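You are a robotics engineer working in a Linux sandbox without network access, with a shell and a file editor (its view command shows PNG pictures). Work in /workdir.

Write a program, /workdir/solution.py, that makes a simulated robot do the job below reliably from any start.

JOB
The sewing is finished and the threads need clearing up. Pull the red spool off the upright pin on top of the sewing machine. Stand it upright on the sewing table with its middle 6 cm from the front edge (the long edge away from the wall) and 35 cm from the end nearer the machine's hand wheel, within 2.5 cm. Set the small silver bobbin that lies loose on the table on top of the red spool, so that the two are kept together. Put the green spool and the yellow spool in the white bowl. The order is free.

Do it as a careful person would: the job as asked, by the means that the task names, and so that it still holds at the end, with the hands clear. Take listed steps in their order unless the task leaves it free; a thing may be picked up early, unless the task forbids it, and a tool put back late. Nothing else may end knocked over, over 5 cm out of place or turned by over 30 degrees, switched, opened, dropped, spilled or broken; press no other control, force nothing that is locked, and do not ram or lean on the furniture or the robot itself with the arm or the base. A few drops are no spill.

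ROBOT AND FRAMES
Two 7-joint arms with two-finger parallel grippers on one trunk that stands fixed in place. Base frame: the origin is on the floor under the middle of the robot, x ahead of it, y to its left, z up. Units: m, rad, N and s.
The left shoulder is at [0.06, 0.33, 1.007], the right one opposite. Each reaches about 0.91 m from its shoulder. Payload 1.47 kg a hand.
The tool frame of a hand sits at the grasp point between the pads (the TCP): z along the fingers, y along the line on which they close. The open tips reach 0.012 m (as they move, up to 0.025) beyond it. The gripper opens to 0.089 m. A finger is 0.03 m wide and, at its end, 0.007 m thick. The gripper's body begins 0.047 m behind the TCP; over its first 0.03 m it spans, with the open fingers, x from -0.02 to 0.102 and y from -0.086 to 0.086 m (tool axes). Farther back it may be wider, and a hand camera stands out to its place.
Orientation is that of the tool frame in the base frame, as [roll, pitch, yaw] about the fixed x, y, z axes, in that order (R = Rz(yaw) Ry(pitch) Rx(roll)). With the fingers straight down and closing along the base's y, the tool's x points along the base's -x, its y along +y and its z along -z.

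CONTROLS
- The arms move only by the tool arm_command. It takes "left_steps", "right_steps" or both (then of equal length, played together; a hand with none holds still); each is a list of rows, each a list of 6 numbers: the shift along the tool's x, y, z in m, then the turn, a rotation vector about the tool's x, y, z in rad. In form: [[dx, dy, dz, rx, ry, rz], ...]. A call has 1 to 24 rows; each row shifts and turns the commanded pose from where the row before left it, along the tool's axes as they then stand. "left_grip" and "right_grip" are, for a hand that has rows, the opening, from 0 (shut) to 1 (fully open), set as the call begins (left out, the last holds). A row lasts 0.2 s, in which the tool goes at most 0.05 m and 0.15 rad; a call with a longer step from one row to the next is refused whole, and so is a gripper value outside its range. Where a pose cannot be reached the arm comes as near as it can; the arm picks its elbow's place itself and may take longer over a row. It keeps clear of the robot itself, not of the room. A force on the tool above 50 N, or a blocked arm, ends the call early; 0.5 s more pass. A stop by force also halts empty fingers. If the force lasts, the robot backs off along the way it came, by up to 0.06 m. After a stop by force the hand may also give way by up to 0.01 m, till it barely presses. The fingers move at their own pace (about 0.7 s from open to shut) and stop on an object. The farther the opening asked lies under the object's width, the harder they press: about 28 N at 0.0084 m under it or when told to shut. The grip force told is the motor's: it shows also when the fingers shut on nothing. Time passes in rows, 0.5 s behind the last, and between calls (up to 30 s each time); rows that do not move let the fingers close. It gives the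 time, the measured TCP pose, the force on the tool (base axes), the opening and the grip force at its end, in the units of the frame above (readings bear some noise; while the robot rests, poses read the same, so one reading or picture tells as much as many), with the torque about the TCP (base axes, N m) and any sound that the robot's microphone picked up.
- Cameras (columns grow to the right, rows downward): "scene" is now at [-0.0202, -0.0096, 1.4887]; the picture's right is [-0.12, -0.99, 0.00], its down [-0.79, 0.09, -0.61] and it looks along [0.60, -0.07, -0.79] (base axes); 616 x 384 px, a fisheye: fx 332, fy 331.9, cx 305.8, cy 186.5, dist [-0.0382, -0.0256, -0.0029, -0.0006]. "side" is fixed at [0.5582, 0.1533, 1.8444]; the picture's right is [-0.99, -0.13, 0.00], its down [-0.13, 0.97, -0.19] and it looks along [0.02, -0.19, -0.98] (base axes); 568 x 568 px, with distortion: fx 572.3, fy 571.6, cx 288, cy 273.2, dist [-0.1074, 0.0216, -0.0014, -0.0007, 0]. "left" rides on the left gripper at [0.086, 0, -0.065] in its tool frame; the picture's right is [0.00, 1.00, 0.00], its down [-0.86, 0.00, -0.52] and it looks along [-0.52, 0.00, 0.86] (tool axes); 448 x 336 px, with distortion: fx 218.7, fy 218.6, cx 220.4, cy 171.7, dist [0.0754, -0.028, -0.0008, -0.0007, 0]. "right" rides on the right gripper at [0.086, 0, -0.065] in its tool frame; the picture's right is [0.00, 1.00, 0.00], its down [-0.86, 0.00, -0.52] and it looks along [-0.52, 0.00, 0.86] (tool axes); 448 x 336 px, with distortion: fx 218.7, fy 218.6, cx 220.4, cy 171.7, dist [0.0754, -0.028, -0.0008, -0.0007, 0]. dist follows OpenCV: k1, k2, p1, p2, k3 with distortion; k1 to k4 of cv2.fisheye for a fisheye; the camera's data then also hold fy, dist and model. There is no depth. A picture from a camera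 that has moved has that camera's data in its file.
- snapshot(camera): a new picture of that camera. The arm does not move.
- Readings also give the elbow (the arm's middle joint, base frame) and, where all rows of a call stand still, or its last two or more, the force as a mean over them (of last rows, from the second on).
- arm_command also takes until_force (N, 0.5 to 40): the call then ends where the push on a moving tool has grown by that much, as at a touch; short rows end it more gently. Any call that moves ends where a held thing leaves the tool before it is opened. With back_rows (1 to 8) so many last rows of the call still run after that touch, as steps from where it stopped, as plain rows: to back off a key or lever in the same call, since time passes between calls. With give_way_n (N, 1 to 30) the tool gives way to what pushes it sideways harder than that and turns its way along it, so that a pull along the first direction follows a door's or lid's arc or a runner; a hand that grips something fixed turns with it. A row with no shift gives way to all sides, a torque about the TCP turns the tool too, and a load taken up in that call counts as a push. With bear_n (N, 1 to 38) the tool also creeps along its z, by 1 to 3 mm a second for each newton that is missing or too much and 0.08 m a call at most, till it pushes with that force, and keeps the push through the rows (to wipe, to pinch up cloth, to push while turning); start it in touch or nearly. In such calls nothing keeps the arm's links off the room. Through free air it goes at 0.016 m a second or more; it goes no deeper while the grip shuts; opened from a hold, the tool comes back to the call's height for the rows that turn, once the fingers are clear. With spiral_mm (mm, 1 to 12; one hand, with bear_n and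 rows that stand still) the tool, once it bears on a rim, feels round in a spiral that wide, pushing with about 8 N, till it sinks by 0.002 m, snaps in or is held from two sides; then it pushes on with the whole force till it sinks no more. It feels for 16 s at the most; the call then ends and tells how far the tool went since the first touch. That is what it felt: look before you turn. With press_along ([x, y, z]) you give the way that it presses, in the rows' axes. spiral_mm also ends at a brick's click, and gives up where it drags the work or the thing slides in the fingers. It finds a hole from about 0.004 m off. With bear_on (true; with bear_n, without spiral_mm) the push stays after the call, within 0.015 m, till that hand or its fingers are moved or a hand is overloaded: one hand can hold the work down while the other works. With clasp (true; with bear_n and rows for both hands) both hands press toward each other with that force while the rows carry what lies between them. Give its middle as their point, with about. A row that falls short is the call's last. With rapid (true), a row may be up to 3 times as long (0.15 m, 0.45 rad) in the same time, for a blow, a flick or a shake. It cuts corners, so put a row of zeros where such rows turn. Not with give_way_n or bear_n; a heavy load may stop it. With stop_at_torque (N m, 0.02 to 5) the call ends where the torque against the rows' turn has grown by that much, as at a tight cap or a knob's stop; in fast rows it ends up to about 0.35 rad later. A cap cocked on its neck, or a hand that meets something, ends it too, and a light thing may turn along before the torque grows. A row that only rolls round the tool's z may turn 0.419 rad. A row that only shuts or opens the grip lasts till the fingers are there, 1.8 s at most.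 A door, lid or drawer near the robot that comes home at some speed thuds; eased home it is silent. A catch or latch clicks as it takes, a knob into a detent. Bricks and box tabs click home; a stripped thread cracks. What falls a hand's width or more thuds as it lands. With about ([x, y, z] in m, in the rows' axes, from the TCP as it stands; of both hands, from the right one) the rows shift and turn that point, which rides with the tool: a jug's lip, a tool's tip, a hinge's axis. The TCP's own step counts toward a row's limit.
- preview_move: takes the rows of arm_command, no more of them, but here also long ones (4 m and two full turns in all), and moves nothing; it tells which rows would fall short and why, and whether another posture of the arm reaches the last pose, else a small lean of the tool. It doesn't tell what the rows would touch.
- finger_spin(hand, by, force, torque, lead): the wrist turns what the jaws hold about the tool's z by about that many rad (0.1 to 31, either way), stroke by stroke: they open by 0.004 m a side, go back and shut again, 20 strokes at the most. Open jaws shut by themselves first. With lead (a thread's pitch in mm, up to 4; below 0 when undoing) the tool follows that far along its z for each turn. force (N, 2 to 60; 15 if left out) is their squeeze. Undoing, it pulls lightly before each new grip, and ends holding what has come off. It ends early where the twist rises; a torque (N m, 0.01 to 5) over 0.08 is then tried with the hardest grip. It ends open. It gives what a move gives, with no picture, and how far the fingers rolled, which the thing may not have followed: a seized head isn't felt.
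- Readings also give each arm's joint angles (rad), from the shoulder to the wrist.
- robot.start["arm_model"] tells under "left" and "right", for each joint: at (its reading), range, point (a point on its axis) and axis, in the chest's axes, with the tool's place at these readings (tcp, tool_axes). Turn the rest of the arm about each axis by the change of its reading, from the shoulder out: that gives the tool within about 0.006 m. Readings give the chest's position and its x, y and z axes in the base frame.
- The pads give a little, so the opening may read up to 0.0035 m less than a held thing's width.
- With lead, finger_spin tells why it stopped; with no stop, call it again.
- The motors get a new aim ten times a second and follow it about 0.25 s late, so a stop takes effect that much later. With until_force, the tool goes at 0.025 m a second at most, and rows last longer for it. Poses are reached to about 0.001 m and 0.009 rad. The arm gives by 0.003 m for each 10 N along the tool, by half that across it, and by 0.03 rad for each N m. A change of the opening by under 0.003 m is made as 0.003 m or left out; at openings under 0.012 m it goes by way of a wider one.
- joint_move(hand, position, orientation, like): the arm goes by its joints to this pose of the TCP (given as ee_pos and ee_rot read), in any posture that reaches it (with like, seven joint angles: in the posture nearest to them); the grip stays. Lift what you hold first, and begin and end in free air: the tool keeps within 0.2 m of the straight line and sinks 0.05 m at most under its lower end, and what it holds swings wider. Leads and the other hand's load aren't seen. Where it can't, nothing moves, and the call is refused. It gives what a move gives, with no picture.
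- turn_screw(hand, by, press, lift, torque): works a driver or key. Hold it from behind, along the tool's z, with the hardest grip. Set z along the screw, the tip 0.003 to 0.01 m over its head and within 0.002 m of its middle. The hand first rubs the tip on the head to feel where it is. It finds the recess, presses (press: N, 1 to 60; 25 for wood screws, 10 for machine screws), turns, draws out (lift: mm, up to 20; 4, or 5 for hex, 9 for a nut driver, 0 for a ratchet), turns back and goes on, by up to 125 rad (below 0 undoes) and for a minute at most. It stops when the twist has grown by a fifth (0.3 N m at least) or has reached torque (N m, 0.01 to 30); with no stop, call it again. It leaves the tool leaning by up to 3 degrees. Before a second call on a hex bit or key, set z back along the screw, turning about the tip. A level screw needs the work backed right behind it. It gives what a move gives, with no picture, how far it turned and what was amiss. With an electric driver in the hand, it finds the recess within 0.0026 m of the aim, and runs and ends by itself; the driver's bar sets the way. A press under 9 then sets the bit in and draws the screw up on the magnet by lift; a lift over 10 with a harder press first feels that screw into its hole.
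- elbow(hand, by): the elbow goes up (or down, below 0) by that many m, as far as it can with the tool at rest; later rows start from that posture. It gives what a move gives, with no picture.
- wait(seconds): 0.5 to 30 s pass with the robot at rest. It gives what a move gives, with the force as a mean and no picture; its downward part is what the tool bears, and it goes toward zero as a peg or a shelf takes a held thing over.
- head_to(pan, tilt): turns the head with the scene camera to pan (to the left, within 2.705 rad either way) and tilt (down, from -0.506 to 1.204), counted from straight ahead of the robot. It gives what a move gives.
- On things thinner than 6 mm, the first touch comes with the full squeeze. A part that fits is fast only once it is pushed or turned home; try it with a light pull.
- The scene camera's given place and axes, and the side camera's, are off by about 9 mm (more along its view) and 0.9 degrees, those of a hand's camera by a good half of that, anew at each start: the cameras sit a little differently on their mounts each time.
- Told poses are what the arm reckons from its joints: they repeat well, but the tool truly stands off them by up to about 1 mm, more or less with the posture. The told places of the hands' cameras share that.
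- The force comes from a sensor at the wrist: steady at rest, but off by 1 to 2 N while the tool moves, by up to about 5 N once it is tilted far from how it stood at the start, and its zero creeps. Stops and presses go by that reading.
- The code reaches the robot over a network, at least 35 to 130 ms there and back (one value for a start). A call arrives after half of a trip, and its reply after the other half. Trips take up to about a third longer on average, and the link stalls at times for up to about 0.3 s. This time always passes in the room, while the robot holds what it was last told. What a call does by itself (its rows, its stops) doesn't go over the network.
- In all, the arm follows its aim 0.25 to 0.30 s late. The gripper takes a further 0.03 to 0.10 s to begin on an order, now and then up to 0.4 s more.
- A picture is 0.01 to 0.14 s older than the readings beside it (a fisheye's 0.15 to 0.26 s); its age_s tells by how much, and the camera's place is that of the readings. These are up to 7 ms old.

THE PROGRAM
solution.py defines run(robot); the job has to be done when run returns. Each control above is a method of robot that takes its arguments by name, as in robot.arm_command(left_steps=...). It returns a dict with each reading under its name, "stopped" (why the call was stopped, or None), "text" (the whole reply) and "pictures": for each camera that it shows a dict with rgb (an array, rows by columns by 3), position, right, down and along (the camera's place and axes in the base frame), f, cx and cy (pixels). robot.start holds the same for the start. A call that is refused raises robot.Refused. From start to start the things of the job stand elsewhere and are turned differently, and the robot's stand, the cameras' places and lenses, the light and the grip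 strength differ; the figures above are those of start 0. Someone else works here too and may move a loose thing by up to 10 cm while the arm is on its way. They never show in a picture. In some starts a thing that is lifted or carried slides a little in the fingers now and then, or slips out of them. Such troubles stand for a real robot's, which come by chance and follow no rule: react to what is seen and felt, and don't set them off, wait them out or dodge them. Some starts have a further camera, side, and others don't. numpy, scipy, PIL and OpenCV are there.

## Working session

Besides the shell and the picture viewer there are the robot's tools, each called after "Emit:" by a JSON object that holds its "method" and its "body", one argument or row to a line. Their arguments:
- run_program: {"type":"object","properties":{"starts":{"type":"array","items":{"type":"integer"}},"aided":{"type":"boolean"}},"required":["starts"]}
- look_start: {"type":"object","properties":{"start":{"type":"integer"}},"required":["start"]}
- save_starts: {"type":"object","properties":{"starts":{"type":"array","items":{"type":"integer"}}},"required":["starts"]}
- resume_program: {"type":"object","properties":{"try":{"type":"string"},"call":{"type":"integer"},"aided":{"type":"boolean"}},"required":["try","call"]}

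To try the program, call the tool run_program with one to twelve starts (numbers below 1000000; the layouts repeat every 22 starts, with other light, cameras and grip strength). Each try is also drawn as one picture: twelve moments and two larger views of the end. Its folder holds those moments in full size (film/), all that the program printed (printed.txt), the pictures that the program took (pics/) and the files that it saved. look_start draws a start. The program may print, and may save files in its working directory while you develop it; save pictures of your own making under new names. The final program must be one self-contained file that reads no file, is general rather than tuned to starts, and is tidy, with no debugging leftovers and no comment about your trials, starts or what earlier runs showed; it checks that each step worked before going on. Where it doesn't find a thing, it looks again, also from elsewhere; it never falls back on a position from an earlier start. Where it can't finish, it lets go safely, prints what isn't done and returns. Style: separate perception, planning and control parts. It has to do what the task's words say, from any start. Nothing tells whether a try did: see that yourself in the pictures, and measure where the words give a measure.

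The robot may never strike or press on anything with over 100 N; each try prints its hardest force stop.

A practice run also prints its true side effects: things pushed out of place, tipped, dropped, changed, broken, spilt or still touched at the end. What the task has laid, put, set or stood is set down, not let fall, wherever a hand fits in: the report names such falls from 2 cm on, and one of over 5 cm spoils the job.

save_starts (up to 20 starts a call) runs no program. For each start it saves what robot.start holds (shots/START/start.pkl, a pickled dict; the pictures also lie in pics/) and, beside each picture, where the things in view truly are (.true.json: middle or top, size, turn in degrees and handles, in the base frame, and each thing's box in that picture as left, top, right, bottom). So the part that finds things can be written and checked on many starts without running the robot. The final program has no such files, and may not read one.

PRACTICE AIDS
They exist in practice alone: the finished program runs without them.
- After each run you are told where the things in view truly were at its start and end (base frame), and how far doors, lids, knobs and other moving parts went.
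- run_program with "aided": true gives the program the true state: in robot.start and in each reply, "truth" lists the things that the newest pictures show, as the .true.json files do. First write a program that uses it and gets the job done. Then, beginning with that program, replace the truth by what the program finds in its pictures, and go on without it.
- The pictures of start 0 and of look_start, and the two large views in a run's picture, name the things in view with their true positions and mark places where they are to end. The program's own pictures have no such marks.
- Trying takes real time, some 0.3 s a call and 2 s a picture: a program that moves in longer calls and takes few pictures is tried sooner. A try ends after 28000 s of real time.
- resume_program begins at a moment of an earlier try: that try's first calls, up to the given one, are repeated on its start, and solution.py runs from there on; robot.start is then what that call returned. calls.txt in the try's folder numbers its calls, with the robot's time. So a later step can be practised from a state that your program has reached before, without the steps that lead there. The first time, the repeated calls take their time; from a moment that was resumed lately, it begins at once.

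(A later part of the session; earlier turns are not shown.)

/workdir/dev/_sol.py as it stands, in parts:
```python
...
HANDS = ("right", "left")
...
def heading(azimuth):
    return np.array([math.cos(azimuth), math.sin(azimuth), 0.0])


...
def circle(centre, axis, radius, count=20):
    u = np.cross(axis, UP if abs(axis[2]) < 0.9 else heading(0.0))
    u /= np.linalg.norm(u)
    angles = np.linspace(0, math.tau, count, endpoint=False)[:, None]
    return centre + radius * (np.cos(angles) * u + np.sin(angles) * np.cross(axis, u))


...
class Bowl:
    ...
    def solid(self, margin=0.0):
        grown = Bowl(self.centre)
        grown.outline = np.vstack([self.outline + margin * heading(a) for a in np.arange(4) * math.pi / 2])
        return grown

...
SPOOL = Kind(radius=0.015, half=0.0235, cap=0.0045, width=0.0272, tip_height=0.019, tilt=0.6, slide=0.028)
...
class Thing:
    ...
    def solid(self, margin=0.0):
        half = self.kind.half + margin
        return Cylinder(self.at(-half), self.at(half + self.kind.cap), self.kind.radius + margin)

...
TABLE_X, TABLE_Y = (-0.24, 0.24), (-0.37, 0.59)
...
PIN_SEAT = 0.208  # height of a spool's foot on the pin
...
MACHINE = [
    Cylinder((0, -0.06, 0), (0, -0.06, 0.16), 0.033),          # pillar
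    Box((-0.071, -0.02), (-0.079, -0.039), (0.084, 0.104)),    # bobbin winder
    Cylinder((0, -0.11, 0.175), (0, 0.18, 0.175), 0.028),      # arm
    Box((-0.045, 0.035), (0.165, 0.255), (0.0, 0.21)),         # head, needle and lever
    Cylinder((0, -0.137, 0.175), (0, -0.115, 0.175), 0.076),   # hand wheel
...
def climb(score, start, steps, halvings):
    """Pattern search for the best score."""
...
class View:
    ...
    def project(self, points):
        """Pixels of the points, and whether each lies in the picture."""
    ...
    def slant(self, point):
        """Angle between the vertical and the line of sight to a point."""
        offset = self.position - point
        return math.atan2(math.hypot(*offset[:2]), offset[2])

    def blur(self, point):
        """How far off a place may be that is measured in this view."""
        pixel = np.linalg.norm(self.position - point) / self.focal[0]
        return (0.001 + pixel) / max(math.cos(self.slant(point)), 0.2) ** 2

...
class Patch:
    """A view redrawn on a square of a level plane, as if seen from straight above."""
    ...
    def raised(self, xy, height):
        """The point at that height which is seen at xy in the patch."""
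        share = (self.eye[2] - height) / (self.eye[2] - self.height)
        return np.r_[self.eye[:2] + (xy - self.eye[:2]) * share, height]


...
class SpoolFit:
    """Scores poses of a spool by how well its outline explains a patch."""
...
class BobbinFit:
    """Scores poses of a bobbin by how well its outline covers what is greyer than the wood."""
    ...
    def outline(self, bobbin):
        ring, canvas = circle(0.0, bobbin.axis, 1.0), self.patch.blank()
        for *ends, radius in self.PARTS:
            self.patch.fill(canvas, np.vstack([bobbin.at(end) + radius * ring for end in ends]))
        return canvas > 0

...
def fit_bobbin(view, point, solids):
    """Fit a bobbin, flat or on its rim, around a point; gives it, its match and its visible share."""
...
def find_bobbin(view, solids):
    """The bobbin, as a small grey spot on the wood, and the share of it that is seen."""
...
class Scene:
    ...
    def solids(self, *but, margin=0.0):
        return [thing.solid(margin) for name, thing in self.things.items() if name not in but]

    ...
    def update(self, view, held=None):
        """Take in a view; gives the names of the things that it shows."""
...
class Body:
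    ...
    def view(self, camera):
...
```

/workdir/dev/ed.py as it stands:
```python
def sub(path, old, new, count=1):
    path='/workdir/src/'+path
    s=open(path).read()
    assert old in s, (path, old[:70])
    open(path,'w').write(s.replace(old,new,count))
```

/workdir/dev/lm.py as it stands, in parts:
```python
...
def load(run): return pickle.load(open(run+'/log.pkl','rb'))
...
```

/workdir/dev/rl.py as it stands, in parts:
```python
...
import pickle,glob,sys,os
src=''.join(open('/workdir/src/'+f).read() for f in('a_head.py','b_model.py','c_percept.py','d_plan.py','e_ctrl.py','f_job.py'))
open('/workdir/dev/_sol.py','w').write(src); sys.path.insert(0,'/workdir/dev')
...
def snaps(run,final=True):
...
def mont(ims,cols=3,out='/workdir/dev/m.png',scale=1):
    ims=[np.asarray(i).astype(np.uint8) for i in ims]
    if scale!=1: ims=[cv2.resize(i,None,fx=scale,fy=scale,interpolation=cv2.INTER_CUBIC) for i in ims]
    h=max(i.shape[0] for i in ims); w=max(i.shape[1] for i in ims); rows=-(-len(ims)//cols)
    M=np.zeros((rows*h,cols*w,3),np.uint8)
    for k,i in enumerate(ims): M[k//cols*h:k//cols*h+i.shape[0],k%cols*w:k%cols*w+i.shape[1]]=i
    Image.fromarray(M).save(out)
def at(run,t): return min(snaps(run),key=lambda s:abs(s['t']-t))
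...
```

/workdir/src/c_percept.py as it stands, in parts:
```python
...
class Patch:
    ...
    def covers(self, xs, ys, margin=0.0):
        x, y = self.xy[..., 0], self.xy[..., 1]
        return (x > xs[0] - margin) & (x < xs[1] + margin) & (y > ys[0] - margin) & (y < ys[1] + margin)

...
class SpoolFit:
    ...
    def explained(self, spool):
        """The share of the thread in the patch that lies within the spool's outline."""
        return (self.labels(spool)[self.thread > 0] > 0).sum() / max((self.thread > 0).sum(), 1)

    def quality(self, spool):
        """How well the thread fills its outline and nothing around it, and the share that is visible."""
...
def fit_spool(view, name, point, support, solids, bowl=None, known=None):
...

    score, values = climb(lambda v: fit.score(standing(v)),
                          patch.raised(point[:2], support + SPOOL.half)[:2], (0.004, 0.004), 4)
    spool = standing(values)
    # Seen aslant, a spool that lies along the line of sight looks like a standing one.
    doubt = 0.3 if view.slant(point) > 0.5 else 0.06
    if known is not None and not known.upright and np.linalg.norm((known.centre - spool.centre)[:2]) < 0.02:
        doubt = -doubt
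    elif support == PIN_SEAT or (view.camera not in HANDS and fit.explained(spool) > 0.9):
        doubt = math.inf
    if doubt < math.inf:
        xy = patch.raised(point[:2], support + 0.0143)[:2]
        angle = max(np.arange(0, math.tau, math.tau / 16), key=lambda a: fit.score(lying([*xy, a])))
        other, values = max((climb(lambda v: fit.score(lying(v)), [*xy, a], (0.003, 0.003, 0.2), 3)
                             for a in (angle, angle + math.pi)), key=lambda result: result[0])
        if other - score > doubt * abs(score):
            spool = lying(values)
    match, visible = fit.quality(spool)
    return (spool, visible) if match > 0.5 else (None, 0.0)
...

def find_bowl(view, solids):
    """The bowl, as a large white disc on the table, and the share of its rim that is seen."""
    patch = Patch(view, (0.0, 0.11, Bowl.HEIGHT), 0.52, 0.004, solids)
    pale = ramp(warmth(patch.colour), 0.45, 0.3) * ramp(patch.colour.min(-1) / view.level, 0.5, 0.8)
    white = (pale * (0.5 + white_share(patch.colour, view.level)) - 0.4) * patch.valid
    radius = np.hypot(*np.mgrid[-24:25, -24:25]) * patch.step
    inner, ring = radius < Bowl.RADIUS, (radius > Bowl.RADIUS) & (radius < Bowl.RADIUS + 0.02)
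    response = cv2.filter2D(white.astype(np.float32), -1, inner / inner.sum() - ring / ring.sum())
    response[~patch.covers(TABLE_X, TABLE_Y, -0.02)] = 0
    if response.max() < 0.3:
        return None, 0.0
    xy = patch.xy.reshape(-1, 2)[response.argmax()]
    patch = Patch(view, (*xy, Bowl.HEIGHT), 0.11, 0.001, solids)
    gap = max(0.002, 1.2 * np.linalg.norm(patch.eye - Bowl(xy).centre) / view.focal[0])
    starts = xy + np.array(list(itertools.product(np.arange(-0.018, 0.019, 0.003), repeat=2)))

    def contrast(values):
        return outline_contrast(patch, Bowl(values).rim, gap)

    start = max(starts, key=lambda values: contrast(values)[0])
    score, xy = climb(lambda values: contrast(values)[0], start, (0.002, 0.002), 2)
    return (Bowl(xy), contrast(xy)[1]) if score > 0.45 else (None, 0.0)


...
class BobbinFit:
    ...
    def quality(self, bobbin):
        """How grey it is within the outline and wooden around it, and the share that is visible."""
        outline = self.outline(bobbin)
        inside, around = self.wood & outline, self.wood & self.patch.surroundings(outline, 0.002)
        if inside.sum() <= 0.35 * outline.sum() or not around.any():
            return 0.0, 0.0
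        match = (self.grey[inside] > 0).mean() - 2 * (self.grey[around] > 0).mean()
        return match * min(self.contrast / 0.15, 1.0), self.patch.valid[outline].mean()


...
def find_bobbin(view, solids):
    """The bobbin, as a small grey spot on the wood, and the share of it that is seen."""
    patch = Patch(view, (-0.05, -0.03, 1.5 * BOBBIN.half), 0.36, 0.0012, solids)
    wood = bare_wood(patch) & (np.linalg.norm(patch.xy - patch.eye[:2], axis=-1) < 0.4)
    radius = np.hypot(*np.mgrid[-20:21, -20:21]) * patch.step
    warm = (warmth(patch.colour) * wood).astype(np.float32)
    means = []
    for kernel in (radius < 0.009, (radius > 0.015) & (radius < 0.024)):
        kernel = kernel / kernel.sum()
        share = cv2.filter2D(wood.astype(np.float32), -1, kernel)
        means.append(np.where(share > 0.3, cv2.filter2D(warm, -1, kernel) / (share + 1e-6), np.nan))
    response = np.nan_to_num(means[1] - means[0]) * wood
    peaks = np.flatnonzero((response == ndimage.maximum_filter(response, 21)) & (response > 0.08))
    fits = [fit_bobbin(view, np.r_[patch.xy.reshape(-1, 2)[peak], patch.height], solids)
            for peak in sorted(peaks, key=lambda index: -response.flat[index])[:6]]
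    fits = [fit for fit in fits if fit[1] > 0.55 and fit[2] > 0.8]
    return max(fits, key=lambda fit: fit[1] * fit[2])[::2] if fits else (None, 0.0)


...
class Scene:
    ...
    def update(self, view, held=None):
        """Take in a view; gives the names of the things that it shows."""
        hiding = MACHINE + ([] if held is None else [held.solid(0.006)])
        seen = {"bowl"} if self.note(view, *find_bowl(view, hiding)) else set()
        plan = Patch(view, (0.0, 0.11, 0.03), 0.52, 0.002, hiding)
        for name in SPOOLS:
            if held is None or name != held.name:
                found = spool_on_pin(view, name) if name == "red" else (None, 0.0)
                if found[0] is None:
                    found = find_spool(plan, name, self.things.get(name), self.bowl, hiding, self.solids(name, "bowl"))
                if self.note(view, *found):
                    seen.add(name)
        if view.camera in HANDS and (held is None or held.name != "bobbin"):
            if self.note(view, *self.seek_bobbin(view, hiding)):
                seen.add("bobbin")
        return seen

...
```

View /workdir/dev/m.png

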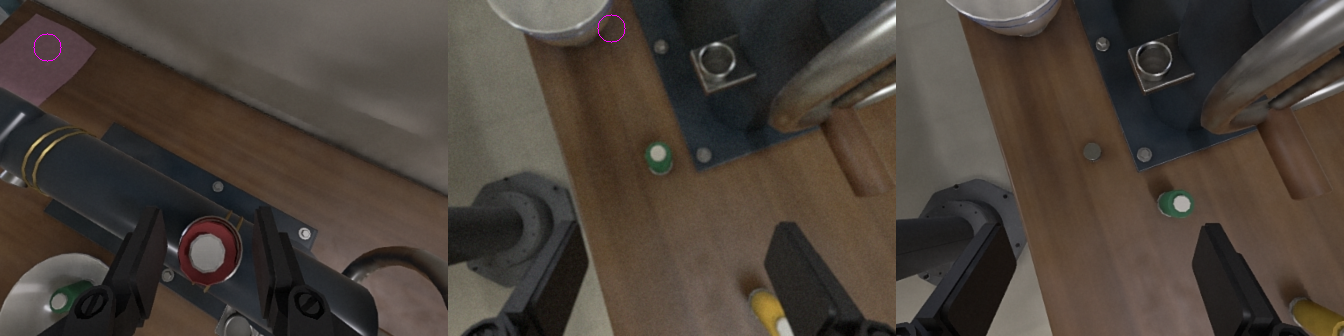

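```bash
cd /workdir/dev && cat > t1.py <<'E'
from rl import *
b=at('011_start1011',23.1)
sc=b['scene']; v=b['view']; print({k:t.centre for k,t in sc.things.items()})
sc.errors={n:1 for n in sc.things}
print(sc.update(v)); print({k:t.centre for k,t in sc.things.items()})
hid=MACHINE+sc.solids('bobbin',margin=0.002)
p=sc.things['bobbin'].centre
bb,m,vis=fit_bobbin(v,p,hid); print(bb,m,vis)
pa=Patch(v,p,0.036,0.0005,hid); f=BobbinFit(pa,p[:2]); print(f.contrast)
mont([np.clip(pa.colour*2,0,255),np.dstack([pa.valid*255]*3),np.dstack([(f.grey+1)*127]*3),np.dstack([f.outline(bb)*255]*3)],4,scale=2)
E
python3 t1.py
```

```text
{'bowl': array([-0.171,  0.11 ,  0.   ]), 'green': array([-0.127, -0.101,  0.024]), 'yellow': array([-0.078, -0.288,  0.024]), 'red': array([0.003, 0.001, 0.231])}
{'yellow', 'bobbin', 'green'}
{'bowl': array([-0.171,  0.11 ,  0.   ]), 'green': array([-0.129, -0.102,  0.024]), 'yellow': array([-0.076, -0.289,  0.024]), 'red': array([0.003, 0.001, 0.231]), 'bobbin': array([-0.128,  0.085,  0.006])}
Thing(name='bobbin', centre=array([-0.128,  0.086,  0.006]), axis=array([0., 0., 1.])) 0.616933087117932 0.7621667371984765
0.12692556
```

View /workdir/dev/m.png

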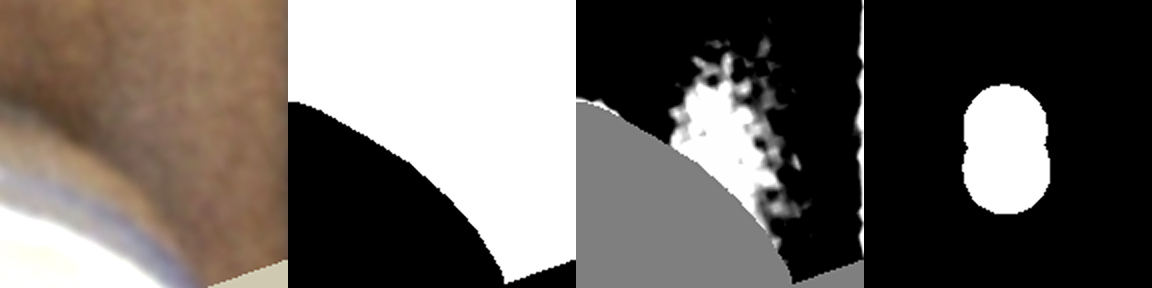

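```bash
cd /workdir/dev && cat > t2.py <<'E'
from rl import *
import _sol
rows=[]
old=_sol.fit_bobbin
def spy(view,point,solids):
    r=old(view,point,solids)
    pa=Patch(view,point,0.036,0.0005,solids); f=BobbinFit(pa,point[:2])
    if r[1]>0.35:
        rows.append((run,s['t'],r[0].centre,r[1],r[2],f.contrast,view.slant(point),view.blur(point),min([np.linalg.norm((t[1]-r[0].centre)[:2]) for t in s['truth'] if t[0]=='bobbin']+[1]),s['tag'][-20:]))
    return r
_sol.fit_bobbin=spy
for d in sorted(sum((glob.glob('/workdir/runs/'+a+'*/log.pkl') for a in ('007','008','011')),[])):
    run=d.split('/')[-2]
    for s in snaps(run):
        if s['view'].camera=='scene' or not s['truth']: continue
        sc=s['scene']; hid=MACHINE+([] if s['held'] is None else [s['held'].solid(0.006)])+sc.solids('bobbin',margin=0.002)
        if s['held'] is not None and s['held'].name=='bobbin': continue
        _sol.find_bobbin(s['view'],hid)
pickle.dump(rows,open('rows.pkl','wb'))
T=[r for r in rows if r[8]<0.012]; F=[r for r in rows if r[8]>=0.012]
print(len(T),'true contrast',np.percentile([r[5] for r in T],[0,2,10,50]),'match',np.percentile([r[3] for r in T],[0,2,10,50]))
for r in sorted(T,key=lambda r:r[5])[:12]: print('T',r[0],r[1],r[2],np.round(r[3:8],3),r[9])
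for r in F: print('F',r[0],r[1],r[2],np.round(r[3:8],3),r[9])
E
time python3 t2.py
```

```text
158 true contrast [0.115 0.118 0.21  0.343] match [0.63  0.686 0.884 0.95 ]
T 008_start1006 246.9 [-0.139 -0.043  0.006] [0.63  1.    0.115 1.174 0.018] place/look
T 008_start1006 252.3 [-0.139 -0.041  0.006] [0.67  1.    0.117 1.202 0.022] place/look
T 008_start1006 246.9 [-0.139 -0.041  0.006] [0.644 1.    0.117 1.204 0.022] place/look
T 008_start1006 249.7 [-0.139 -0.043  0.006] [0.699 1.    0.118 1.208 0.023] place/look
T 008_start1006 252.3 [-0.139 -0.043  0.006] [0.684 1.    0.122 1.174 0.018] place/look
T 008_start1006 249.7 [-0.139 -0.044  0.006] [0.713 1.    0.125 1.179 0.019] place/look
T 008_start1006 178.6 [-0.137 -0.045  0.006] [0.994 1.    0.179 0.516 0.004] ose_grasp/use/survey
T 011_start1013 195.0 [-0.189 -0.16   0.006] [0.956 1.    0.187 0.798 0.005] ose_grasp/use/survey
T 011_start1013 240.1 [-0.189 -0.16   0.006] [0.862 0.933 0.187 0.948 0.007] pick/check_on/look
T 011_start1015 106.3 [-0.102  0.002  0.006] [0.888 1.    0.193 0.682 0.004] place/look
T 011_start1013 182.2 [-0.19  -0.16   0.006] [0.992 1.    0.195 0.716 0.006] ose_grasp/use/survey
T 008_start1003 161.4 [-0.2   -0.238  0.006] [0.803 0.361 0.195 0.53  0.002] pick/check_on/look
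F 007_start1000 45.7 [-0.037 -0.226  0.006] [0.56  1.    0.474 0.284 0.002] pick/check_on/look
F 007_start1001 141.3 [-0.202 -0.07   0.006] [0.366 0.5   0.091 0.273 0.002] elease/check_on/look
F 007_start1001 181.6 [ 0.126 -0.093  0.011] [0.752 0.359 0.226 0.982 0.01 ] inspect/search/look
F 008_start1002 211.5 [-0.162 -0.005  0.006] [0.452 0.865 0.102 0.406 0.003] ct/search/use/survey
F 008_start1002 222.6 [-0.166 -0.01   0.006] [0.567 0.553 0.116 0.451 0.003] ct/search/use/survey
F 008_start1002 232.8 [-0.168  0.     0.011] [0.443 0.744 0.086 0.712 0.004] inspect/search/look
F 008_start1002 232.8 [-0.199 -0.023  0.006] [0.36  0.607 0.074 0.697 0.004] inspect/search/look
F 008_start1003 24.6 [-0.105 -0.111  0.006] [0.398 0.749 0.088 0.477 0.003] use/survey
F 008_start1004 18.6 [-0.1   -0.285  0.006] [0.36  0.461 0.09  0.344 0.002] use/survey
F 008_start1004 23.9 [-0.099 -0.287  0.006] [0.431 0.478 0.094 0.488 0.003] use/survey
F 008_start1004 57.4 [0.11  0.145 0.006] [0.389 0.451 0.1   0.843 0.006] place/look
F 008_start1004 88.9 [-0.163 -0.225  0.006] [0.534 0.686 0.114 0.762 0.003] pick/check_on/look
F 008_start1004 101.5 [-0.232  0.154  0.011] [0.556 1.    0.165 0.55  0.003] place/check_on/look
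F 008_start1004 110.9 [-0.235  0.153  0.006] [0.384 0.919 0.179 0.589 0.003] elease/check_on/look
F 008_start1004 224.1 [-0.208 -0.015  0.006] [0.441 0.356 0.074 0.173 0.002] inspect/search/look
F 008_start1005 45.2 [-0.164 -0.36   0.006] [0.635 0.926 0.125 0.246 0.002] pick/check_on/look
F 008_start1005 159.4 [0.097 0.138 0.011] [0.525 0.713 0.094 1.018 0.01 ] elease/check_on/look
F 008_start1005 170.5 [-0.156 -0.295  0.006] [0.439 0.893 0.141 0.108 0.002] pick/check_on/look
F 008_start1006 112.5 [-0.06   0.275  0.011] [0.393 0.411 0.121 0.395 0.002] elease/check_on/look
F 008_start1006 287.8 [ 0.039 -0.139  0.011] [0.958 0.368 0.198 0.427 0.003] pick/check_on/look
F 008_start1006 304.7 [-0.185  0.218  0.006] [0.735 0.704 0.147 0.865 0.006] elease/check_on/look
F 008_start1006 331.8 [-0.183  0.195  0.006] [0.619 0.647 0.1   0.761 0.004] elease/check_on/look
F 008_start1007 56.7 [-0.164 -0.001  0.006] [0.389 0.661 0.072 0.423 0.003] place/look
F 008_start1007 106.7 [-0.164 -0.001  0.006] [0.381 0.704 0.072 0.424 0.003] place/look
F 008_start1007 138.2 [-0.047 -0.204  0.006] [0.776 0.605 0.217 0.188 0.002] pick/check_on/look
F 008_start1008 41.8 [-0.085 -0.23   0.006] [0.536 0.576 0.119 0.215 0.002] pick/check_on/look
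F 008_start1008 69.5 [-0.202  0.001  0.006] [0.885 0.519 0.562 0.173 0.002] recover/look
F 008_start1008 102.7 [0.1   0.144 0.006] [0.459 0.485 0.095 0.822 0.005] place/check_on/look
F 008_start1008 143.9 [0.098 0.146 0.006] [0.415 0.671 0.1   0.838 0.006] place/check_on/look
F 008_start1008 163.4 [ 0.103 -0.07   0.011] [0.566 0.377 0.394 0.412 0.003] pick/check_on/look
F 008_start1008 163.4 [ 0.113 -0.063  0.011] [0.482 0.386 0.36  0.445 0.004] pick/check_on/look
F 008_start1008 195.4 [-0.157 -0.365  0.006] [0.586 0.808 0.114 0.263 0.002] pick/check_on/look
F 008_start1008 224.3 [-0.208 -0.076  0.006] [0.425 0.374 0.084 0.249 0.002] inspect/search/look
F 008_start1009 204.2 [-0.163 -0.007  0.006] [0.417 0.798 0.1   0.421 0.003] ct/search/use/survey
F 008_start1009 215.5 [-0.204 -0.017  0.006] [0.687 0.377 0.139 0.424 0.003] ct/search/use/survey
F 008_start1009 215.5 [-0.165 -0.008  0.006] [0.623 0.635 0.111 0.452 0.003] ct/search/use/survey
F 008_start1009 224.9 [-0.199 -0.02   0.006] [0.508 0.639 0.091 0.826 0.006] inspect/search/look
F 008_start1009 224.9 [-0.165  0.001  0.011] [0.388 0.81  0.078 0.828 0.006] inspect/search/look
F 011_start1010 16.2 [-0.044 -0.315  0.006] [0.385 0.409 0.073 0.516 0.003] use/survey
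F 011_start1010 48.1 [-0.11  -0.191  0.006] [0.696 0.738 0.215 0.161 0.002] pick/check_on/look
F 011_start1010 48.1 [-0.121 -0.151  0.006] [0.463 0.63  0.086 0.107 0.002] pick/check_on/look
F 011_start1010 139.5 [-0.127  0.001  0.011] [0.382 0.652 0.355 0.114 0.002] recover/look
F 011_start1010 175.2 [-0.093 -0.085  0.006] [0.583 0.786 0.133 0.382 0.002] pick/check_on/look
F 011_start1010 190.1 [-0.12   0.009  0.011] [0.766 0.445 0.222 0.16  0.002] pick/check_on/look
F 011_start1010 199.3 [-0.147  0.064  0.011] [0.589 0.904 0.238 0.382 0.002] pick/check_on/look
F 011_start1010 215.8 [-0.148  0.062  0.011] [0.542 0.913 0.229 0.377 0.002] pick/check_on/look
F 011_start1010 222.9 [-0.124  0.007  0.011] [0.852 0.382 0.198 0.116 0.002] pick/check_on/look
F 011_start1010 222.9 [-0.132  0.049  0.011] [0.608 0.499 0.187 0.165 0.002] pick/check_on/look
F 011_start1010 232.0 [-0.148  0.063  0.011] [0.546 0.896 0.235 0.385 0.002] pick/check_on/look
F 011_start1010 239.1 [-0.125  0.007  0.011] [0.867 0.374 0.182 0.106 0.002] pick/check_on/look
F 011_start1010 248.7 [-0.148  0.063  0.011] [0.566 0.895 0.248 0.388 0.002] pick/check_on/look
F 011_start1010 255.7 [-0.125  0.007  0.011] [0.886 0.351 0.157 0.105 0.002] pick/check_on/look
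F 011_start1010 265.1 [-0.149  0.062  0.011] [0.566 0.887 0.254 0.398 0.002] pick/check_on/look
F 011_start1010 265.1 [-0.121  0.068  0.011] [0.475 0.787 0.126 0.426 0.002] pick/check_on/look
F 011_start1010 272.3 [-0.123  0.008  0.011] [0.878 0.353 0.2   0.112 0.002] pick/check_on/look
F 011_start1010 272.3 [-0.132  0.049  0.011] [0.605 0.491 0.17  0.166 0.002] pick/check_on/look
F 011_start1010 281.3 [-0.149  0.062  0.011] [0.546 0.915 0.261 0.398 0.002] pick/check_on/look
F 011_start1010 288.8 [-0.124  0.007  0.011] [0.852 0.365 0.198 0.105 0.002] pick/check_on/look
F 011_start1010 298.2 [-0.147  0.067  0.011] [0.593 0.965 0.22  0.387 0.002] pick/check_on/look
F 011_start1010 305.6 [-0.123  0.007  0.011] [0.858 0.372 0.197 0.104 0.002] pick/check_on/look
F 011_start1010 313.7 [-0.148  0.067  0.011] [0.611 0.979 0.236 0.391 0.002] pick/check_on/look
F 011_start1010 320.6 [-0.125  0.008  0.011] [0.872 0.367 0.174 0.108 0.002] pick/check_on/look
F 011_start1010 330.5 [-0.148  0.067  0.011] [0.583 0.963 0.212 0.371 0.002] pick/check_on/look
F 011_start1010 346.4 [-0.148  0.067  0.011] [0.605 0.967 0.221 0.384 0.002] pick/check_on/look
F 011_start1010 353.6 [-0.124  0.007  0.011] [0.846 0.367 0.176 0.114 0.002] pick/check_on/look
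F 011_start1010 353.6 [-0.132  0.049  0.011] [0.544 0.512 0.144 0.171 0.002] pick/check_on/look
F 011_start1010 362.9 [-0.148  0.065  0.011] [0.59  0.935 0.223 0.385 0.002] pick/check_on/look
F 011_start1010 378.5 [-0.146  0.065  0.011] [0.526 0.916 0.2   0.379 0.002] pick/check_on/look
F 011_start1010 385.8 [-0.123  0.007  0.011] [0.876 0.368 0.194 0.101 0.002] pick/check_on/look
F 011_start1010 395.1 [-0.148  0.067  0.011] [0.588 0.966 0.223 0.379 0.002] pick/check_on/look
F 011_start1010 402.4 [-0.126  0.007  0.011] [0.803 0.355 0.138 0.098 0.002] pick/check_on/look
F 011_start1010 412.4 [-0.148  0.068  0.011] [0.61  0.992 0.219 0.38  0.002] pick/check_on/look
F 011_start1010 412.4 [-0.119  0.066  0.011] [0.611 0.679 0.17  0.502 0.002] pick/check_on/look
F 011_start1010 419.6 [-0.125  0.007  0.011] [0.891 0.371 0.173 0.1   0.002] pick/check_on/look
F 011_start1010 428.6 [-0.148  0.068  0.011] [0.589 0.98  0.238 0.384 0.002] pick/check_on/look
F 011_start1010 443.8 [-0.148  0.065  0.011] [0.61  0.939 0.225 0.383 0.002] pick/check_on/look
F 011_start1011 23.1 [-0.203  0.078  0.006] [0.587 0.625 0.124 0.739 0.005] use/survey
F 011_start1011 23.1 [-0.128  0.085  0.006] [0.59  0.802 0.135 0.738 0.005] use/survey
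F 011_start1011 45.7 [-0.094 -0.281  0.011] [0.36  0.417 0.076 0.745 0.004] pick/check_on/look
F 011_start1011 45.7 [-0.128  0.088  0.006] [0.657 0.693 0.174 0.765 0.004] pick/check_on/look
F 011_start1011 45.7 [-0.206  0.079  0.006] [0.656 0.488 0.143 0.765 0.004] pick/check_on/look
F 011_start1011 49.8 [-0.124  0.073  0.006] [0.737 0.66  0.161 0.836 0.004] pick/check_on/look
F 011_start1012 64.9 [-0.186 -0.089  0.006] [0.447 0.608 0.226 0.061 0.002] recover/look
F 011_start1012 103.7 [-0.206 -0.047  0.006] [0.422 0.592 0.107 0.294 0.002] pick/check_on/look
F 011_start1012 118.5 [0.098 0.145 0.006] [0.457 0.661 0.095 0.85  0.006] place/check_on/look
F 011_start1012 156.9 [-0.17  -0.359  0.006] [0.574 0.576 0.188 0.137 0.002] pick/check_on/look
F 011_start1012 223.9 [-0.135 -0.001  0.006] [0.761 1.    0.464 0.303 0.002] recover/look
F 011_start1012 223.9 [-0.193 -0.015  0.011] [0.722 0.354 0.581 0.13  0.002] recover/look
F 011_start1012 223.9 [ 0.185 -0.143  0.011] [0.684 0.357 0.357 1.044 0.012] recover/look
F 011_start1012 255.4 [-0.198 -0.032  0.006] [0.735 1.    0.388 0.253 0.002] recover/look
F 011_start1012 269.8 [-0.009 -0.246  0.006] [0.639 0.884 0.124 0.652 0.003] pick/check_on/look
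F 011_start1013 46.3 [-0.125 -0.345  0.006] [0.524 0.445 0.088 0.639 0.003] pick/check_on/look
F 011_start1013 53.5 [-0.012 -0.178  0.006] [0.386 0.934 0.563 0.489 0.003] pick/check_on/look
F 011_start1013 63.3 [-0.041 -0.213  0.006] [0.947 0.375 0.224 0.109 0.002] pick/check_on/look
F 011_start1013 218.6 [-0.177  0.195  0.006] [0.383 0.533 0.092 0.782 0.004] set_aside/place/look
F 011_start1013 261.7 [-0.133  0.253  0.006] [0.759 0.597 0.288 1.162 0.017] elease/check_on/look
F 011_start1013 294.9 [-0.235  0.148  0.011] [0.382 1.    0.111 0.678 0.004] elease/check_on/look
F 011_start1013 303.2 [-0.23   0.022  0.006] [0.422 0.983 0.1   0.427 0.003] inspect/search/look
F 011_start1014 14.4 [ 0.19  -0.15   0.006] [0.479 0.494 0.096 0.719 0.006] use/survey
F 011_start1014 14.4 [-0.132  0.091  0.006] [0.522 0.745 0.118 0.731 0.006] use/survey
F 011_start1014 21.7 [-0.132  0.092  0.006] [0.626 0.715 0.124 0.758 0.005] use/survey
F 011_start1014 47.7 [-0.162 -0.354  0.006] [0.542 0.901 0.149 0.234 0.002] pick/check_on/look
F 011_start1014 163.4 [-0.133  0.029  0.006] [0.739 0.396 0.413 0.468 0.003] inspect/search/look
F 011_start1014 163.4 [-0.159  0.051  0.011] [0.425 0.6   0.087 0.429 0.003] inspect/search/look
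F 011_start1015 168.0 [-0.202  0.091  0.006] [0.452 0.56  0.133 0.918 0.006] set_aside/place/look
real	2m18.675s
user	2m13.774s
sys	0m5.017s
```

```bash
cd /workdir/dev && cat > t1.py <<'E'
from rl import *
ims=[]
for r,t,p in(('011_start1012',223.9,(-0.135,-0.001,0.006)),('011_start1012',255.4,(-0.198,-0.032,0.006)),('007_start1000',45.7,(-0.037,-0.226,0.006))):
    s=at(r,t); im=np.array(s['rgb']).copy()
    q=s['view'].project(np.array(p))[0].astype(int); cv2.circle(im,tuple(map(int,q)),24,(255,0,255),1)
    ims.append(im); print(s['t'],s['tag'],s['truth'],{k:t.centre for k,t in s['scene'].things.items()})
mont(ims,3)
E
python3 t1.py
```

```text
223.9 recover/look [('thread spool', array([-0.144, -0.008,  0.023]), 0), ('bobbin', array([-0.065, -0.152,  0.006]), 0), ('thread spool', array([-0.196,  0.148,  0.045]), 13), ('batter bowl', array([-0.184,  0.162,  0.034]), 0), ('thread spool', array([-0.167,  0.178,  0.04 ]), 72)] {'bowl': array([-0.182,  0.163,  0.   ]), 'bobbin': array([-0.066, -0.154,  0.006]), 'yellow': array([-0.169,  0.177,  0.033]), 'green': array([-0.193,  0.152,  0.042])}
255.4 recover/look [('thread spool', array([-0.189, -0.026,  0.023]), 0), ('bobbin', array([-0.065, -0.152,  0.006]), 0), ('thread spool', array([-0.196,  0.148,  0.045]), 13), ('batter bowl', array([-0.184,  0.162,  0.034]), 0), ('thread spool', array([-0.167,  0.178,  0.04 ]), 72)] {'bowl': array([-0.182,  0.163,  0.   ]), 'bobbin': array([-0.066, -0.154,  0.006]), 'yellow': array([-0.169,  0.177,  0.033]), 'green': array([-0.193,  0.152,  0.042])}
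45.7 pick/check_on/look [('thread spool', array([-0.002, -0.   ,  0.231]), 0), ('bobbin', array([-0.135, -0.089,  0.006]), 0), ('thread spool', array([-0.034, -0.234,  0.023]), 0), ('batter bowl', array([-0.156,  0.114,  0.034]), 0), ('thread spool', array([ 0.022, -0.329,  0.023]), 0)] {'bowl': array([-0.155,  0.114,  0.   ]), 'green': array([-0.068, -0.177,  0.024]), 'yellow': array([ 0.022, -0.329,  0.024]), 'red': array([ 0.002, -0.   ,  0.231]), 'bobbin': array([-0.134, -0.088,  0.006])}
```

View /workdir/dev/m.png

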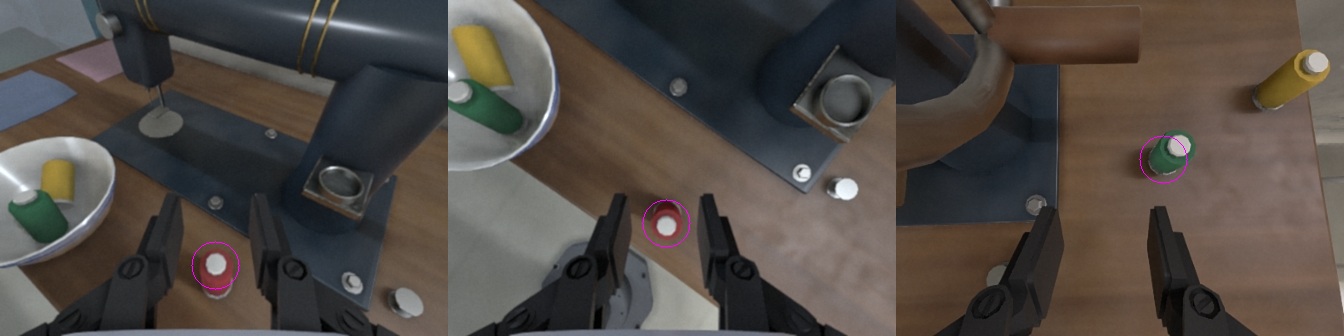

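```bash
cd /workdir/dev && cat > e.py <<'E'
from ed import sub
f='c_percept.py'
sub(f,'return match * min(self.contrast / 0.15, 1.0)','return match * min(self.contrast / 0.17, 1.0)')
sub(f,'if fit[1] > 0.55 and fit[2] > 0.8]','if fit[1] > 0.68 and fit[2] > 0.8]')
sub(f,'def find_bowl(view, solids):','def find_bowl(view, solids, known):')
sub(f,'''    response[~patch.covers(TABLE_X, TABLE_Y, -0.02)] = 0
''','''    response[~patch.covers(TABLE_X, TABLE_Y, -0.02)] = 0
    if known is not None and view.camera in HANDS:  # from close by, pale cloth can pass for it
        response[np.linalg.norm(patch.xy - known.centre[:2], axis=-1) > 0.13] = 0
''')
sub(f,'find_bowl(view, hiding))','find_bowl(view, hiding, self.bowl))')
sub(f,'''    elif support == PIN_SEAT or (view.camera not in HANDS and fit.explained(spool) > 0.9):
        doubt = math.inf
''','''    elif (support == PIN_SEAT or fit.quality(spool)[1] < 0.6
          or (view.camera not in HANDS and fit.explained(spool) > 0.9)):
        doubt = math.inf
''')
E
python3 e.py && grep -n "failures\|MOST_FAILURES\|failed_grasps" ../src/*.py; (python3 chk.py 007 008 > c1.txt &  python3 chk.py 011 > c2.txt; wait); cat c1.txt c2.txt | cut -c1-190
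```

```text
007_start1000 23.9 right use/survey yellow [ 0.018 -0.323  0.014] [ 0.599 -0.8    0.   ] true [ 0.022 -0.329  0.023] 0 slant 0.72
007_start1000 45.7 right pick/check_on/look green [-0.036 -0.228  0.024] [0. 0. 1.] true [-0.034 -0.234  0.023] 0 slant 0.33
007_start1000 155.3 right place/look yellow [-0.161  0.126  0.024] [0. 0. 1.] true [-0.143  0.125  0.042] 0 slant 0.84
007_start1000 155.3 right place/look green [-0.129  0.153  0.024] [0. 0. 1.] true [-0.143  0.125  0.042] 0 slant 0.93
007_start1000 164.6 right ce/release/check_on/look yellow [-0.166  0.12   0.024] [0. 0. 1.] true [-0.167  0.103  0.042] 0 slant 0.67
007_start1000 164.6 right ce/release/check_on/look green [-0.136  0.146  0.024] [0. 0. 1.] true [-0.143  0.125  0.042] 0 slant 0.76
007_start1001 177.2 scene overview red [-0.185 -0.021  0.024] [0. 0. 1.] true [-0.179 -0.02   0.023] 0 slant 0.70
008_start1003 199.3 scene overview red [-0.187 -0.019  0.024] [0. 0. 1.] true [-0.18  -0.02   0.024] 0 slant 0.74
008_start1003 207.6 scene inspect/overview red [-0.187 -0.019  0.024] [0. 0. 1.] true [-0.18  -0.02   0.024] 0 slant 0.74
008_start1004 15.0 right use/survey bowl [-0.143  0.074  0.   ] [0. 0. 1.] true [-0.144  0.082  0.034] 0 slant 0.70
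008_start1006 139.2 right recover/look yellow [-0.151 -0.167  0.024] [0. 0. 1.] true [-0.154 -0.155  0.013] 93 slant 0.40
008_start1007 123.9 scene overview red [0.006 0.    0.231] [0. 0. 1.] true [-0.     0.     0.232] 0 slant 1.03
008_start1007 165.8 scene overview red [0.006 0.001 0.231] [0. 0. 1.] true [-0.     0.     0.232] 0 slant 1.03
008_start1008 215.2 right ce/release/check_on/look bowl [-0.152  0.157  0.   ] [0. 0. 1.] true [-0.151  0.163  0.034] 0 slant 0.64
('left', 'batter bowl', False) 12 [2.22  4.215 4.892]
('left', 'bobbin', False) 9 [2.042 3.991 5.588]
('left', 'thread spool', np.False_) 11 [2.167 5.009 5.322]
('left', 'thread spool', np.True_) 25 [2.055 4.019 4.611]
('right', 'batter bowl', False) 110 [1.658 3.386 7.667]
('right', 'bobbin', False) 100 [1.163 1.898 2.9  ]
('right', 'thread spool', np.False_) 188 [ 0.993  2.072 30.925]
('right', 'thread spool', np.True_) 126 [1.372 2.742 7.656]
('scene', 'batter bowl', False) 55 [3.143 4.893 5.22 ]
('scene', 'thread spool', np.False_) 72 [2.232 5.597 6.889]
('scene', 'thread spool', np.True_) 66 [ 2.469  8.095 10.642]
011_start1010 139.5 right recover/look red [-0.126  0.026  0.024] [0. 0. 1.] true [-0.126  0.026  0.014] 93 slant 0.21
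011_start1010 144.2 scene recover/overview red [-0.131  0.032  0.014] [ 0.516 -0.856  0.   ] true [-0.126  0.026  0.014] 93 slant 0.75
011_start1010 150.7 left choose_grasp/use/survey red [-0.129  0.032  0.014] [ 0.289 -0.957  0.   ] true [-0.126  0.026  0.014] 93 slant 0.35
011_start1010 206.7 right pick/check_on/look bowl [-0.172  0.193  0.   ] [0. 0. 1.] true [-0.174  0.2    0.034] 0 slant 0.70
011_start1010 222.9 right pick/check_on/look bowl [-0.172  0.193  0.   ] [0. 0. 1.] true [-0.174  0.2    0.034] 0 slant 0.70
011_start1010 239.1 right pick/check_on/look bowl [-0.173  0.193  0.   ] [0. 0. 1.] true [-0.174  0.2    0.034] 0 slant 0.70
011_start1010 255.7 right pick/check_on/look bowl [-0.172  0.193  0.   ] [0. 0. 1.] true [-0.174  0.2    0.034] 0 slant 0.70
011_start1010 272.3 right pick/check_on/look bowl [-0.172  0.193  0.   ] [0. 0. 1.] true [-0.174  0.2    0.034] 0 slant 0.70
011_start1010 288.8 right pick/check_on/look bowl [-0.172  0.192  0.   ] [0. 0. 1.] true [-0.174  0.2    0.034] 0 slant 0.70
011_start1010 305.6 right pick/check_on/look bowl [-0.172  0.193  0.   ] [0. 0. 1.] true [-0.174  0.2    0.034] 0 slant 0.70
011_start1010 320.6 right pick/check_on/look bowl [-0.173  0.194  0.   ] [0. 0. 1.] true [-0.174  0.2    0.034] 0 slant 0.70
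011_start1010 337.5 right pick/check_on/look bowl [-0.172  0.193  0.   ] [0. 0. 1.] true [-0.174  0.2    0.034] 0 slant 0.71
011_start1010 353.6 right pick/check_on/look bowl [-0.172  0.193  0.   ] [0. 0. 1.] true [-0.174  0.2    0.034] 0 slant 0.70
011_start1010 370.1 right pick/check_on/look bowl [-0.173  0.193  0.   ] [0. 0. 1.] true [-0.174  0.2    0.034] 0 slant 0.70
011_start1010 385.8 right pick/check_on/look bowl [-0.172  0.192  0.   ] [0. 0. 1.] true [-0.174  0.2    0.034] 0 slant 0.70
011_start1010 419.6 right pick/check_on/look bowl [-0.173  0.192  0.   ] [0. 0. 1.] true [-0.174  0.2    0.034] 0 slant 0.70
011_start1010 435.6 right pick/check_on/look bowl [-0.172  0.192  0.   ] [0. 0. 1.] true [-0.174  0.2    0.034] 0 slant 0.70
011_start1013 167.3 right recover/look red [-0.136  0.025  0.024] [0. 0. 1.] true [-0.133  0.024  0.012] 93 slant 0.16
011_start1013 174.2 scene recover/overview red [-0.139  0.027  0.014] [ 0.884 -0.467  0.   ] true [-0.133  0.024  0.012] 93 slant 0.73
011_start1013 233.8 scene recover/overview red [-0.18   0.072  0.014] [ 0.924 -0.383  0.   ] true [-0.173  0.069  0.012] 93 slant 0.70
011_start1014 157.2 scene recover/overview red [-0.139  0.044  0.024] [0. 0. 1.] true [-0.135  0.044  0.015] 93 slant 0.74
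011_start1014 169.6 scene inspect/overview red [-0.137  0.05   0.014] [-0.107  0.994  0.   ] true [-0.135  0.044  0.015] 93 slant 0.73
('left', 'batter bowl', False) 5 [0.959 2.264 2.367]
('left', 'bobbin', False) 4 [1.162 1.834 1.934]
('left', 'thread spool', np.False_) 14 [1.986 5.093 6.45 ]
('left', 'thread spool', np.True_) 9 [1.763 6.755 7.508]
('right', 'batter bowl', False) 66 [2.888 7.605 8.503]
('right', 'bobbin', False) 63 [1.706 2.658 4.121]
('right', 'thread spool', np.False_) 155 [1.057 2.266 3.788]
('right', 'thread spool', np.True_) 91 [ 1.269  8.296 18.976]
('scene', 'batter bowl', False) 32 [3.03  5.205 5.599]
('scene', 'thread spool', np.False_) 40 [2.424 6.017 7.518]
('scene', 'thread spool', np.True_) 42 [3.012 7.842 9.728]
```

```bash
cd /workdir/dev && cat > e.py <<'E'
from ed import sub
f='c_percept.py'
sub(f,'''    elif (support == PIN_SEAT or fit.quality(spool)[1] < 0.6
          or (view.camera not in HANDS and fit.explained(spool) > 0.9)):
''','''    elif support == PIN_SEAT or (view.camera not in HANDS and fit.explained(spool) > 0.9):
''')
E
python3 e.py; cat > t2.py <<'E'
from rl import *
import _sol
rows=[]
old=_sol.fit_spool
def spy(view,name,point,support,solids,bowl=None,known=None):
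    r=old(view,name,point,support,solids,bowl,known)
    if bowl is None and support<0.1 and r[0] is not None and view.camera in HANDS and view.blur(point)<0.008 and r[1]>0.4:
        patch = Patch(view, point, 0.055, 0.0006, solids); fit=SpoolFit(patch,name)
        st=lambda v:Thing(name, np.r_[v, support + SPOOL.half]); ly=lambda v:Thing(name, np.r_[v[:2], support + 0.0143], heading(v[2]))
        score, vs = climb(lambda v: fit.score(st(v)), patch.raised(point[:2], support + SPOOL.half)[:2], (0.004, 0.004), 4)
        xy = patch.raised(point[:2], support + 0.0143)[:2]
        angle = max(np.arange(0, math.tau, math.tau / 16), key=lambda a: fit.score(ly([*xy, a])))
        other, vl = max((climb(lambda v: fit.score(ly(v)), [*xy, a], (0.003, 0.003, 0.2), 3) for a in (angle, angle + math.pi)), key=lambda result: result[0])
        c=[t for t in s['truth'] if t[0]=='thread spool']
        if c:
            t=min(c,key=lambda t:np.linalg.norm((t[1]-r[0].centre)[:2]))
            if t[1][2]<0.03: rows.append((run,s['t'],name,t[2],(other-score)/abs(score),view.slant(point),fit.quality(st(vs))[1],fit.quality(ly(vl))[1],s['tag'][-18:]))
    return r
_sol.fit_spool=spy
for d in sorted(sum((glob.glob('/workdir/runs/'+a+'*/log.pkl') for a in sys.argv[2:]),[])):
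    run=d.split('/')[-2]
    for s in snaps(run):
        if s['view'].camera=='scene' or not s['truth']: continue
        sc=s['scene']; sc.errors={n:1 for n in sc.things}; sc.seek_bobbin=lambda *a:(None,0); sc.update(s['view'],s['held'])
pickle.dump(rows,open(sys.argv[1],'wb'))
E
(python3 t2.py r1.pkl 007 008 & python3 t2.py r2.pkl 009 010 011; wait); python3 - <<'E'
import pickle,numpy as np
R=pickle.load(open('r1.pkl','rb'))+pickle.load(open('r2.pkl','rb'))
S=[r for r in R if r[3]<30]; L=[r for r in R if r[3]>=30]
print(len(S),len(L))
print('standing, highest ratio'); 
for r in sorted(S,key=lambda r:-r[4])[:25]: print(r[:4],np.round(r[4:8],2),r[8])
print('lying, lowest ratio')
for r in sorted(L,key=lambda r:r[4])[:45]: print(r[:4],np.round(r[4:8],2),r[8])
E
```

```text
257 73
standing, highest ratio
('008_start1007', 99.8, 'yellow', 0) [-0.04  0.75  0.54  0.75] pick/check_on/look
('011_start1012', 53.6, 'green', 0) [-0.05  0.74  0.7   0.87] pick/check_on/look
('008_start1002', 27.0, 'yellow', 0) [-0.06  0.67  0.63  0.46] use/survey
('008_start1002', 232.8, 'red', 0) [-0.1   0.76  1.    1.  ] nspect/search/look
('011_start1015', 48.9, 'green', 0) [-0.13  0.69  0.63  0.46] pick/check_on/look
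('008_start1003', 166.8, 'red', 0) [-0.14  0.73  0.79  0.92] search/look
('008_start1009', 224.9, 'red', 0) [-0.15  0.87  0.77  0.96] nspect/search/look
('008_start1004', 180.6, 'red', 0) [-0.15  0.73  0.74  0.86] search/look
('008_start1003', 43.6, 'yellow', 0) [-0.16  0.72  0.71  0.84] pick/check_on/look
('008_start1008', 41.8, 'yellow', 0) [-0.16  0.71  0.95  1.  ] pick/check_on/look
('007_start1000', 179.8, 'red', 0) [-0.17  0.67  0.81  0.84] pick/check_on/look
('011_start1010', 44.6, 'yellow', 0) [-0.17  0.74  0.65  0.8 ] pick/check_on/look
('008_start1009', 49.2, 'green', 0) [-0.17  0.75  0.54  0.74] pick/check_on/look
('011_start1014', 21.7, 'green', 0) [-0.18  0.35  0.53  0.33] use/survey
('011_start1011', 23.1, 'yellow', 0) [-0.2   0.52  0.69  0.42] use/survey
('008_start1003', 21.4, 'yellow', 0) [-0.21  0.49  0.64  0.51] use/survey
('007_start1000', 23.9, 'yellow', 0) [-0.25  0.73  0.47  0.62] use/survey
('008_start1002', 168.7, 'red', 0) [-0.26  0.85  0.82  0.98] pick/check_on/look
('011_start1014', 24.6, 'green', 0) [-0.29  0.79  0.92  1.  ] use/survey
('008_start1008', 57.3, 'yellow', 0) [-0.29  0.69  0.95  1.  ] pick/check_on/look
('007_start1000', 60.9, 'yellow', 0) [-0.34  0.67  0.96  0.96] pick/check_on/look
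('008_start1006', 22.9, 'green', 0) [-0.37  0.79  1.    1.  ] use/survey
('011_start1011', 17.4, 'green', 0) [-0.37  0.42  0.85  0.66] use/survey
('011_start1010', 24.7, 'green', 0) [-0.38  0.65  1.    0.93] use/survey
('011_start1013', 53.5, 'yellow', 0) [-0.39  0.73  1.    1.  ] pick/check_on/look
lying, lowest ratio
('011_start1010', 265.1, 'red', 93) [0.07 0.75 1.   1.  ] pick/check_on/look
('011_start1010', 378.5, 'red', 93) [0.08 0.74 1.   1.  ] pick/check_on/look
('011_start1010', 362.9, 'red', 93) [0.08 0.74 1.   1.  ] pick/check_on/look
('011_start1010', 248.7, 'red', 93) [0.08 0.75 1.   1.  ] pick/check_on/look
('011_start1010', 298.2, 'red', 93) [0.08 0.74 1.   1.  ] pick/check_on/look
('011_start1010', 281.3, 'red', 93) [0.08 0.75 1.   1.  ] pick/check_on/look
('011_start1010', 346.4, 'red', 93) [0.08 0.75 1.   1.  ] pick/check_on/look
('011_start1010', 232.0, 'red', 93) [0.09 0.74 1.   1.  ] pick/check_on/look
('011_start1010', 428.6, 'red', 93) [0.09 0.74 1.   1.  ] pick/check_on/look
('011_start1010', 395.1, 'red', 93) [0.09 0.74 1.   1.  ] pick/check_on/look
('011_start1010', 313.7, 'red', 93) [0.09 0.75 1.   1.  ] pick/check_on/look
('011_start1010', 199.3, 'red', 93) [0.09 0.74 1.   1.  ] pick/check_on/look
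('011_start1010', 330.5, 'red', 93) [0.09 0.73 1.   1.  ] pick/check_on/look
('011_start1010', 443.8, 'red', 93) [0.1  0.74 1.   1.  ] pick/check_on/look
('011_start1010', 215.8, 'red', 93) [0.1  0.74 1.   1.  ] pick/check_on/look
('011_start1010', 412.4, 'red', 93) [0.1  0.74 1.   1.  ] pick/check_on/look
('008_start1006', 178.6, 'yellow', 93) [0.23 0.74 0.89 0.96] e_grasp/use/survey
('008_start1006', 189.3, 'yellow', 93) [0.33 0.84 1.   1.  ] e_grasp/use/survey
('011_start1010', 374.9, 'red', 93) [0.59 0.47 1.   1.  ] pick/check_on/look
('011_start1010', 310.4, 'red', 93) [0.6  0.47 1.   1.  ] pick/check_on/look
('011_start1010', 260.8, 'red', 93) [0.6  0.46 1.   1.  ] pick/check_on/look
('011_start1010', 440.5, 'red', 93) [0.6  0.46 1.   1.  ] pick/check_on/look
('011_start1010', 325.4, 'red', 93) [0.6  0.46 1.   1.  ] pick/check_on/look
('011_start1010', 407.4, 'red', 93) [0.61 0.46 1.   1.  ] pick/check_on/look
('011_start1010', 195.8, 'red', 93) [0.61 0.46 1.   1.  ] pick/check_on/look
('011_start1010', 293.7, 'red', 93) [0.61 0.46 1.   1.  ] pick/check_on/look
('011_start1010', 342.3, 'red', 93) [0.62 0.46 1.   1.  ] pick/check_on/look
('011_start1010', 277.0, 'red', 93) [0.62 0.46 1.   1.  ] pick/check_on/look
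('011_start1010', 211.6, 'red', 93) [0.62 0.46 1.   1.  ] pick/check_on/look
('011_start1010', 358.4, 'red', 93) [0.62 0.46 1.   1.  ] pick/check_on/look
('011_start1010', 390.9, 'red', 93) [0.63 0.45 1.   1.  ] pick/check_on/look
('011_start1010', 243.9, 'red', 93) [0.63 0.45 1.   1.  ] pick/check_on/look
('011_start1010', 424.5, 'red', 93) [0.63 0.46 1.   1.  ] pick/check_on/look
('011_start1010', 227.6, 'red', 93) [0.64 0.45 1.   1.  ] pick/check_on/look
('011_start1012', 108.1, 'yellow', 93) [0.71 0.54 1.   1.  ] pick/check_on/look
('008_start1006', 185.8, 'yellow', 93) [0.74 0.67 1.   1.  ] e_grasp/use/survey
('011_start1011', 155.4, 'red', 93) [1.39 0.57 1.   1.  ] nspect/search/look
('011_start1013', 167.3, 'red', 93) [1.81 0.13 0.55 0.5 ] recover/look
('011_start1013', 195.0, 'red', 93) [1.9  0.49 1.   1.  ] e_grasp/use/survey
('008_start1006', 231.1, 'yellow', 93) [2.45 0.45 1.   1.  ] pick/check_on/look
('011_start1010', 150.7, 'red', 93) [2.7  0.36 1.   1.  ] e_grasp/use/survey
('011_start1014', 163.4, 'red', 93) [2.81 0.49 1.   0.82] nspect/search/look
('011_start1010', 160.9, 'red', 93) [2.89 0.48 1.   1.  ] e_grasp/use/survey
('011_start1011', 140.3, 'red', 93) [3.38 0.31 1.   1.  ] recover/look
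('011_start1013', 182.2, 'red', 93) [3.67 0.37 1.   1.  ] e_grasp/use/survey
```

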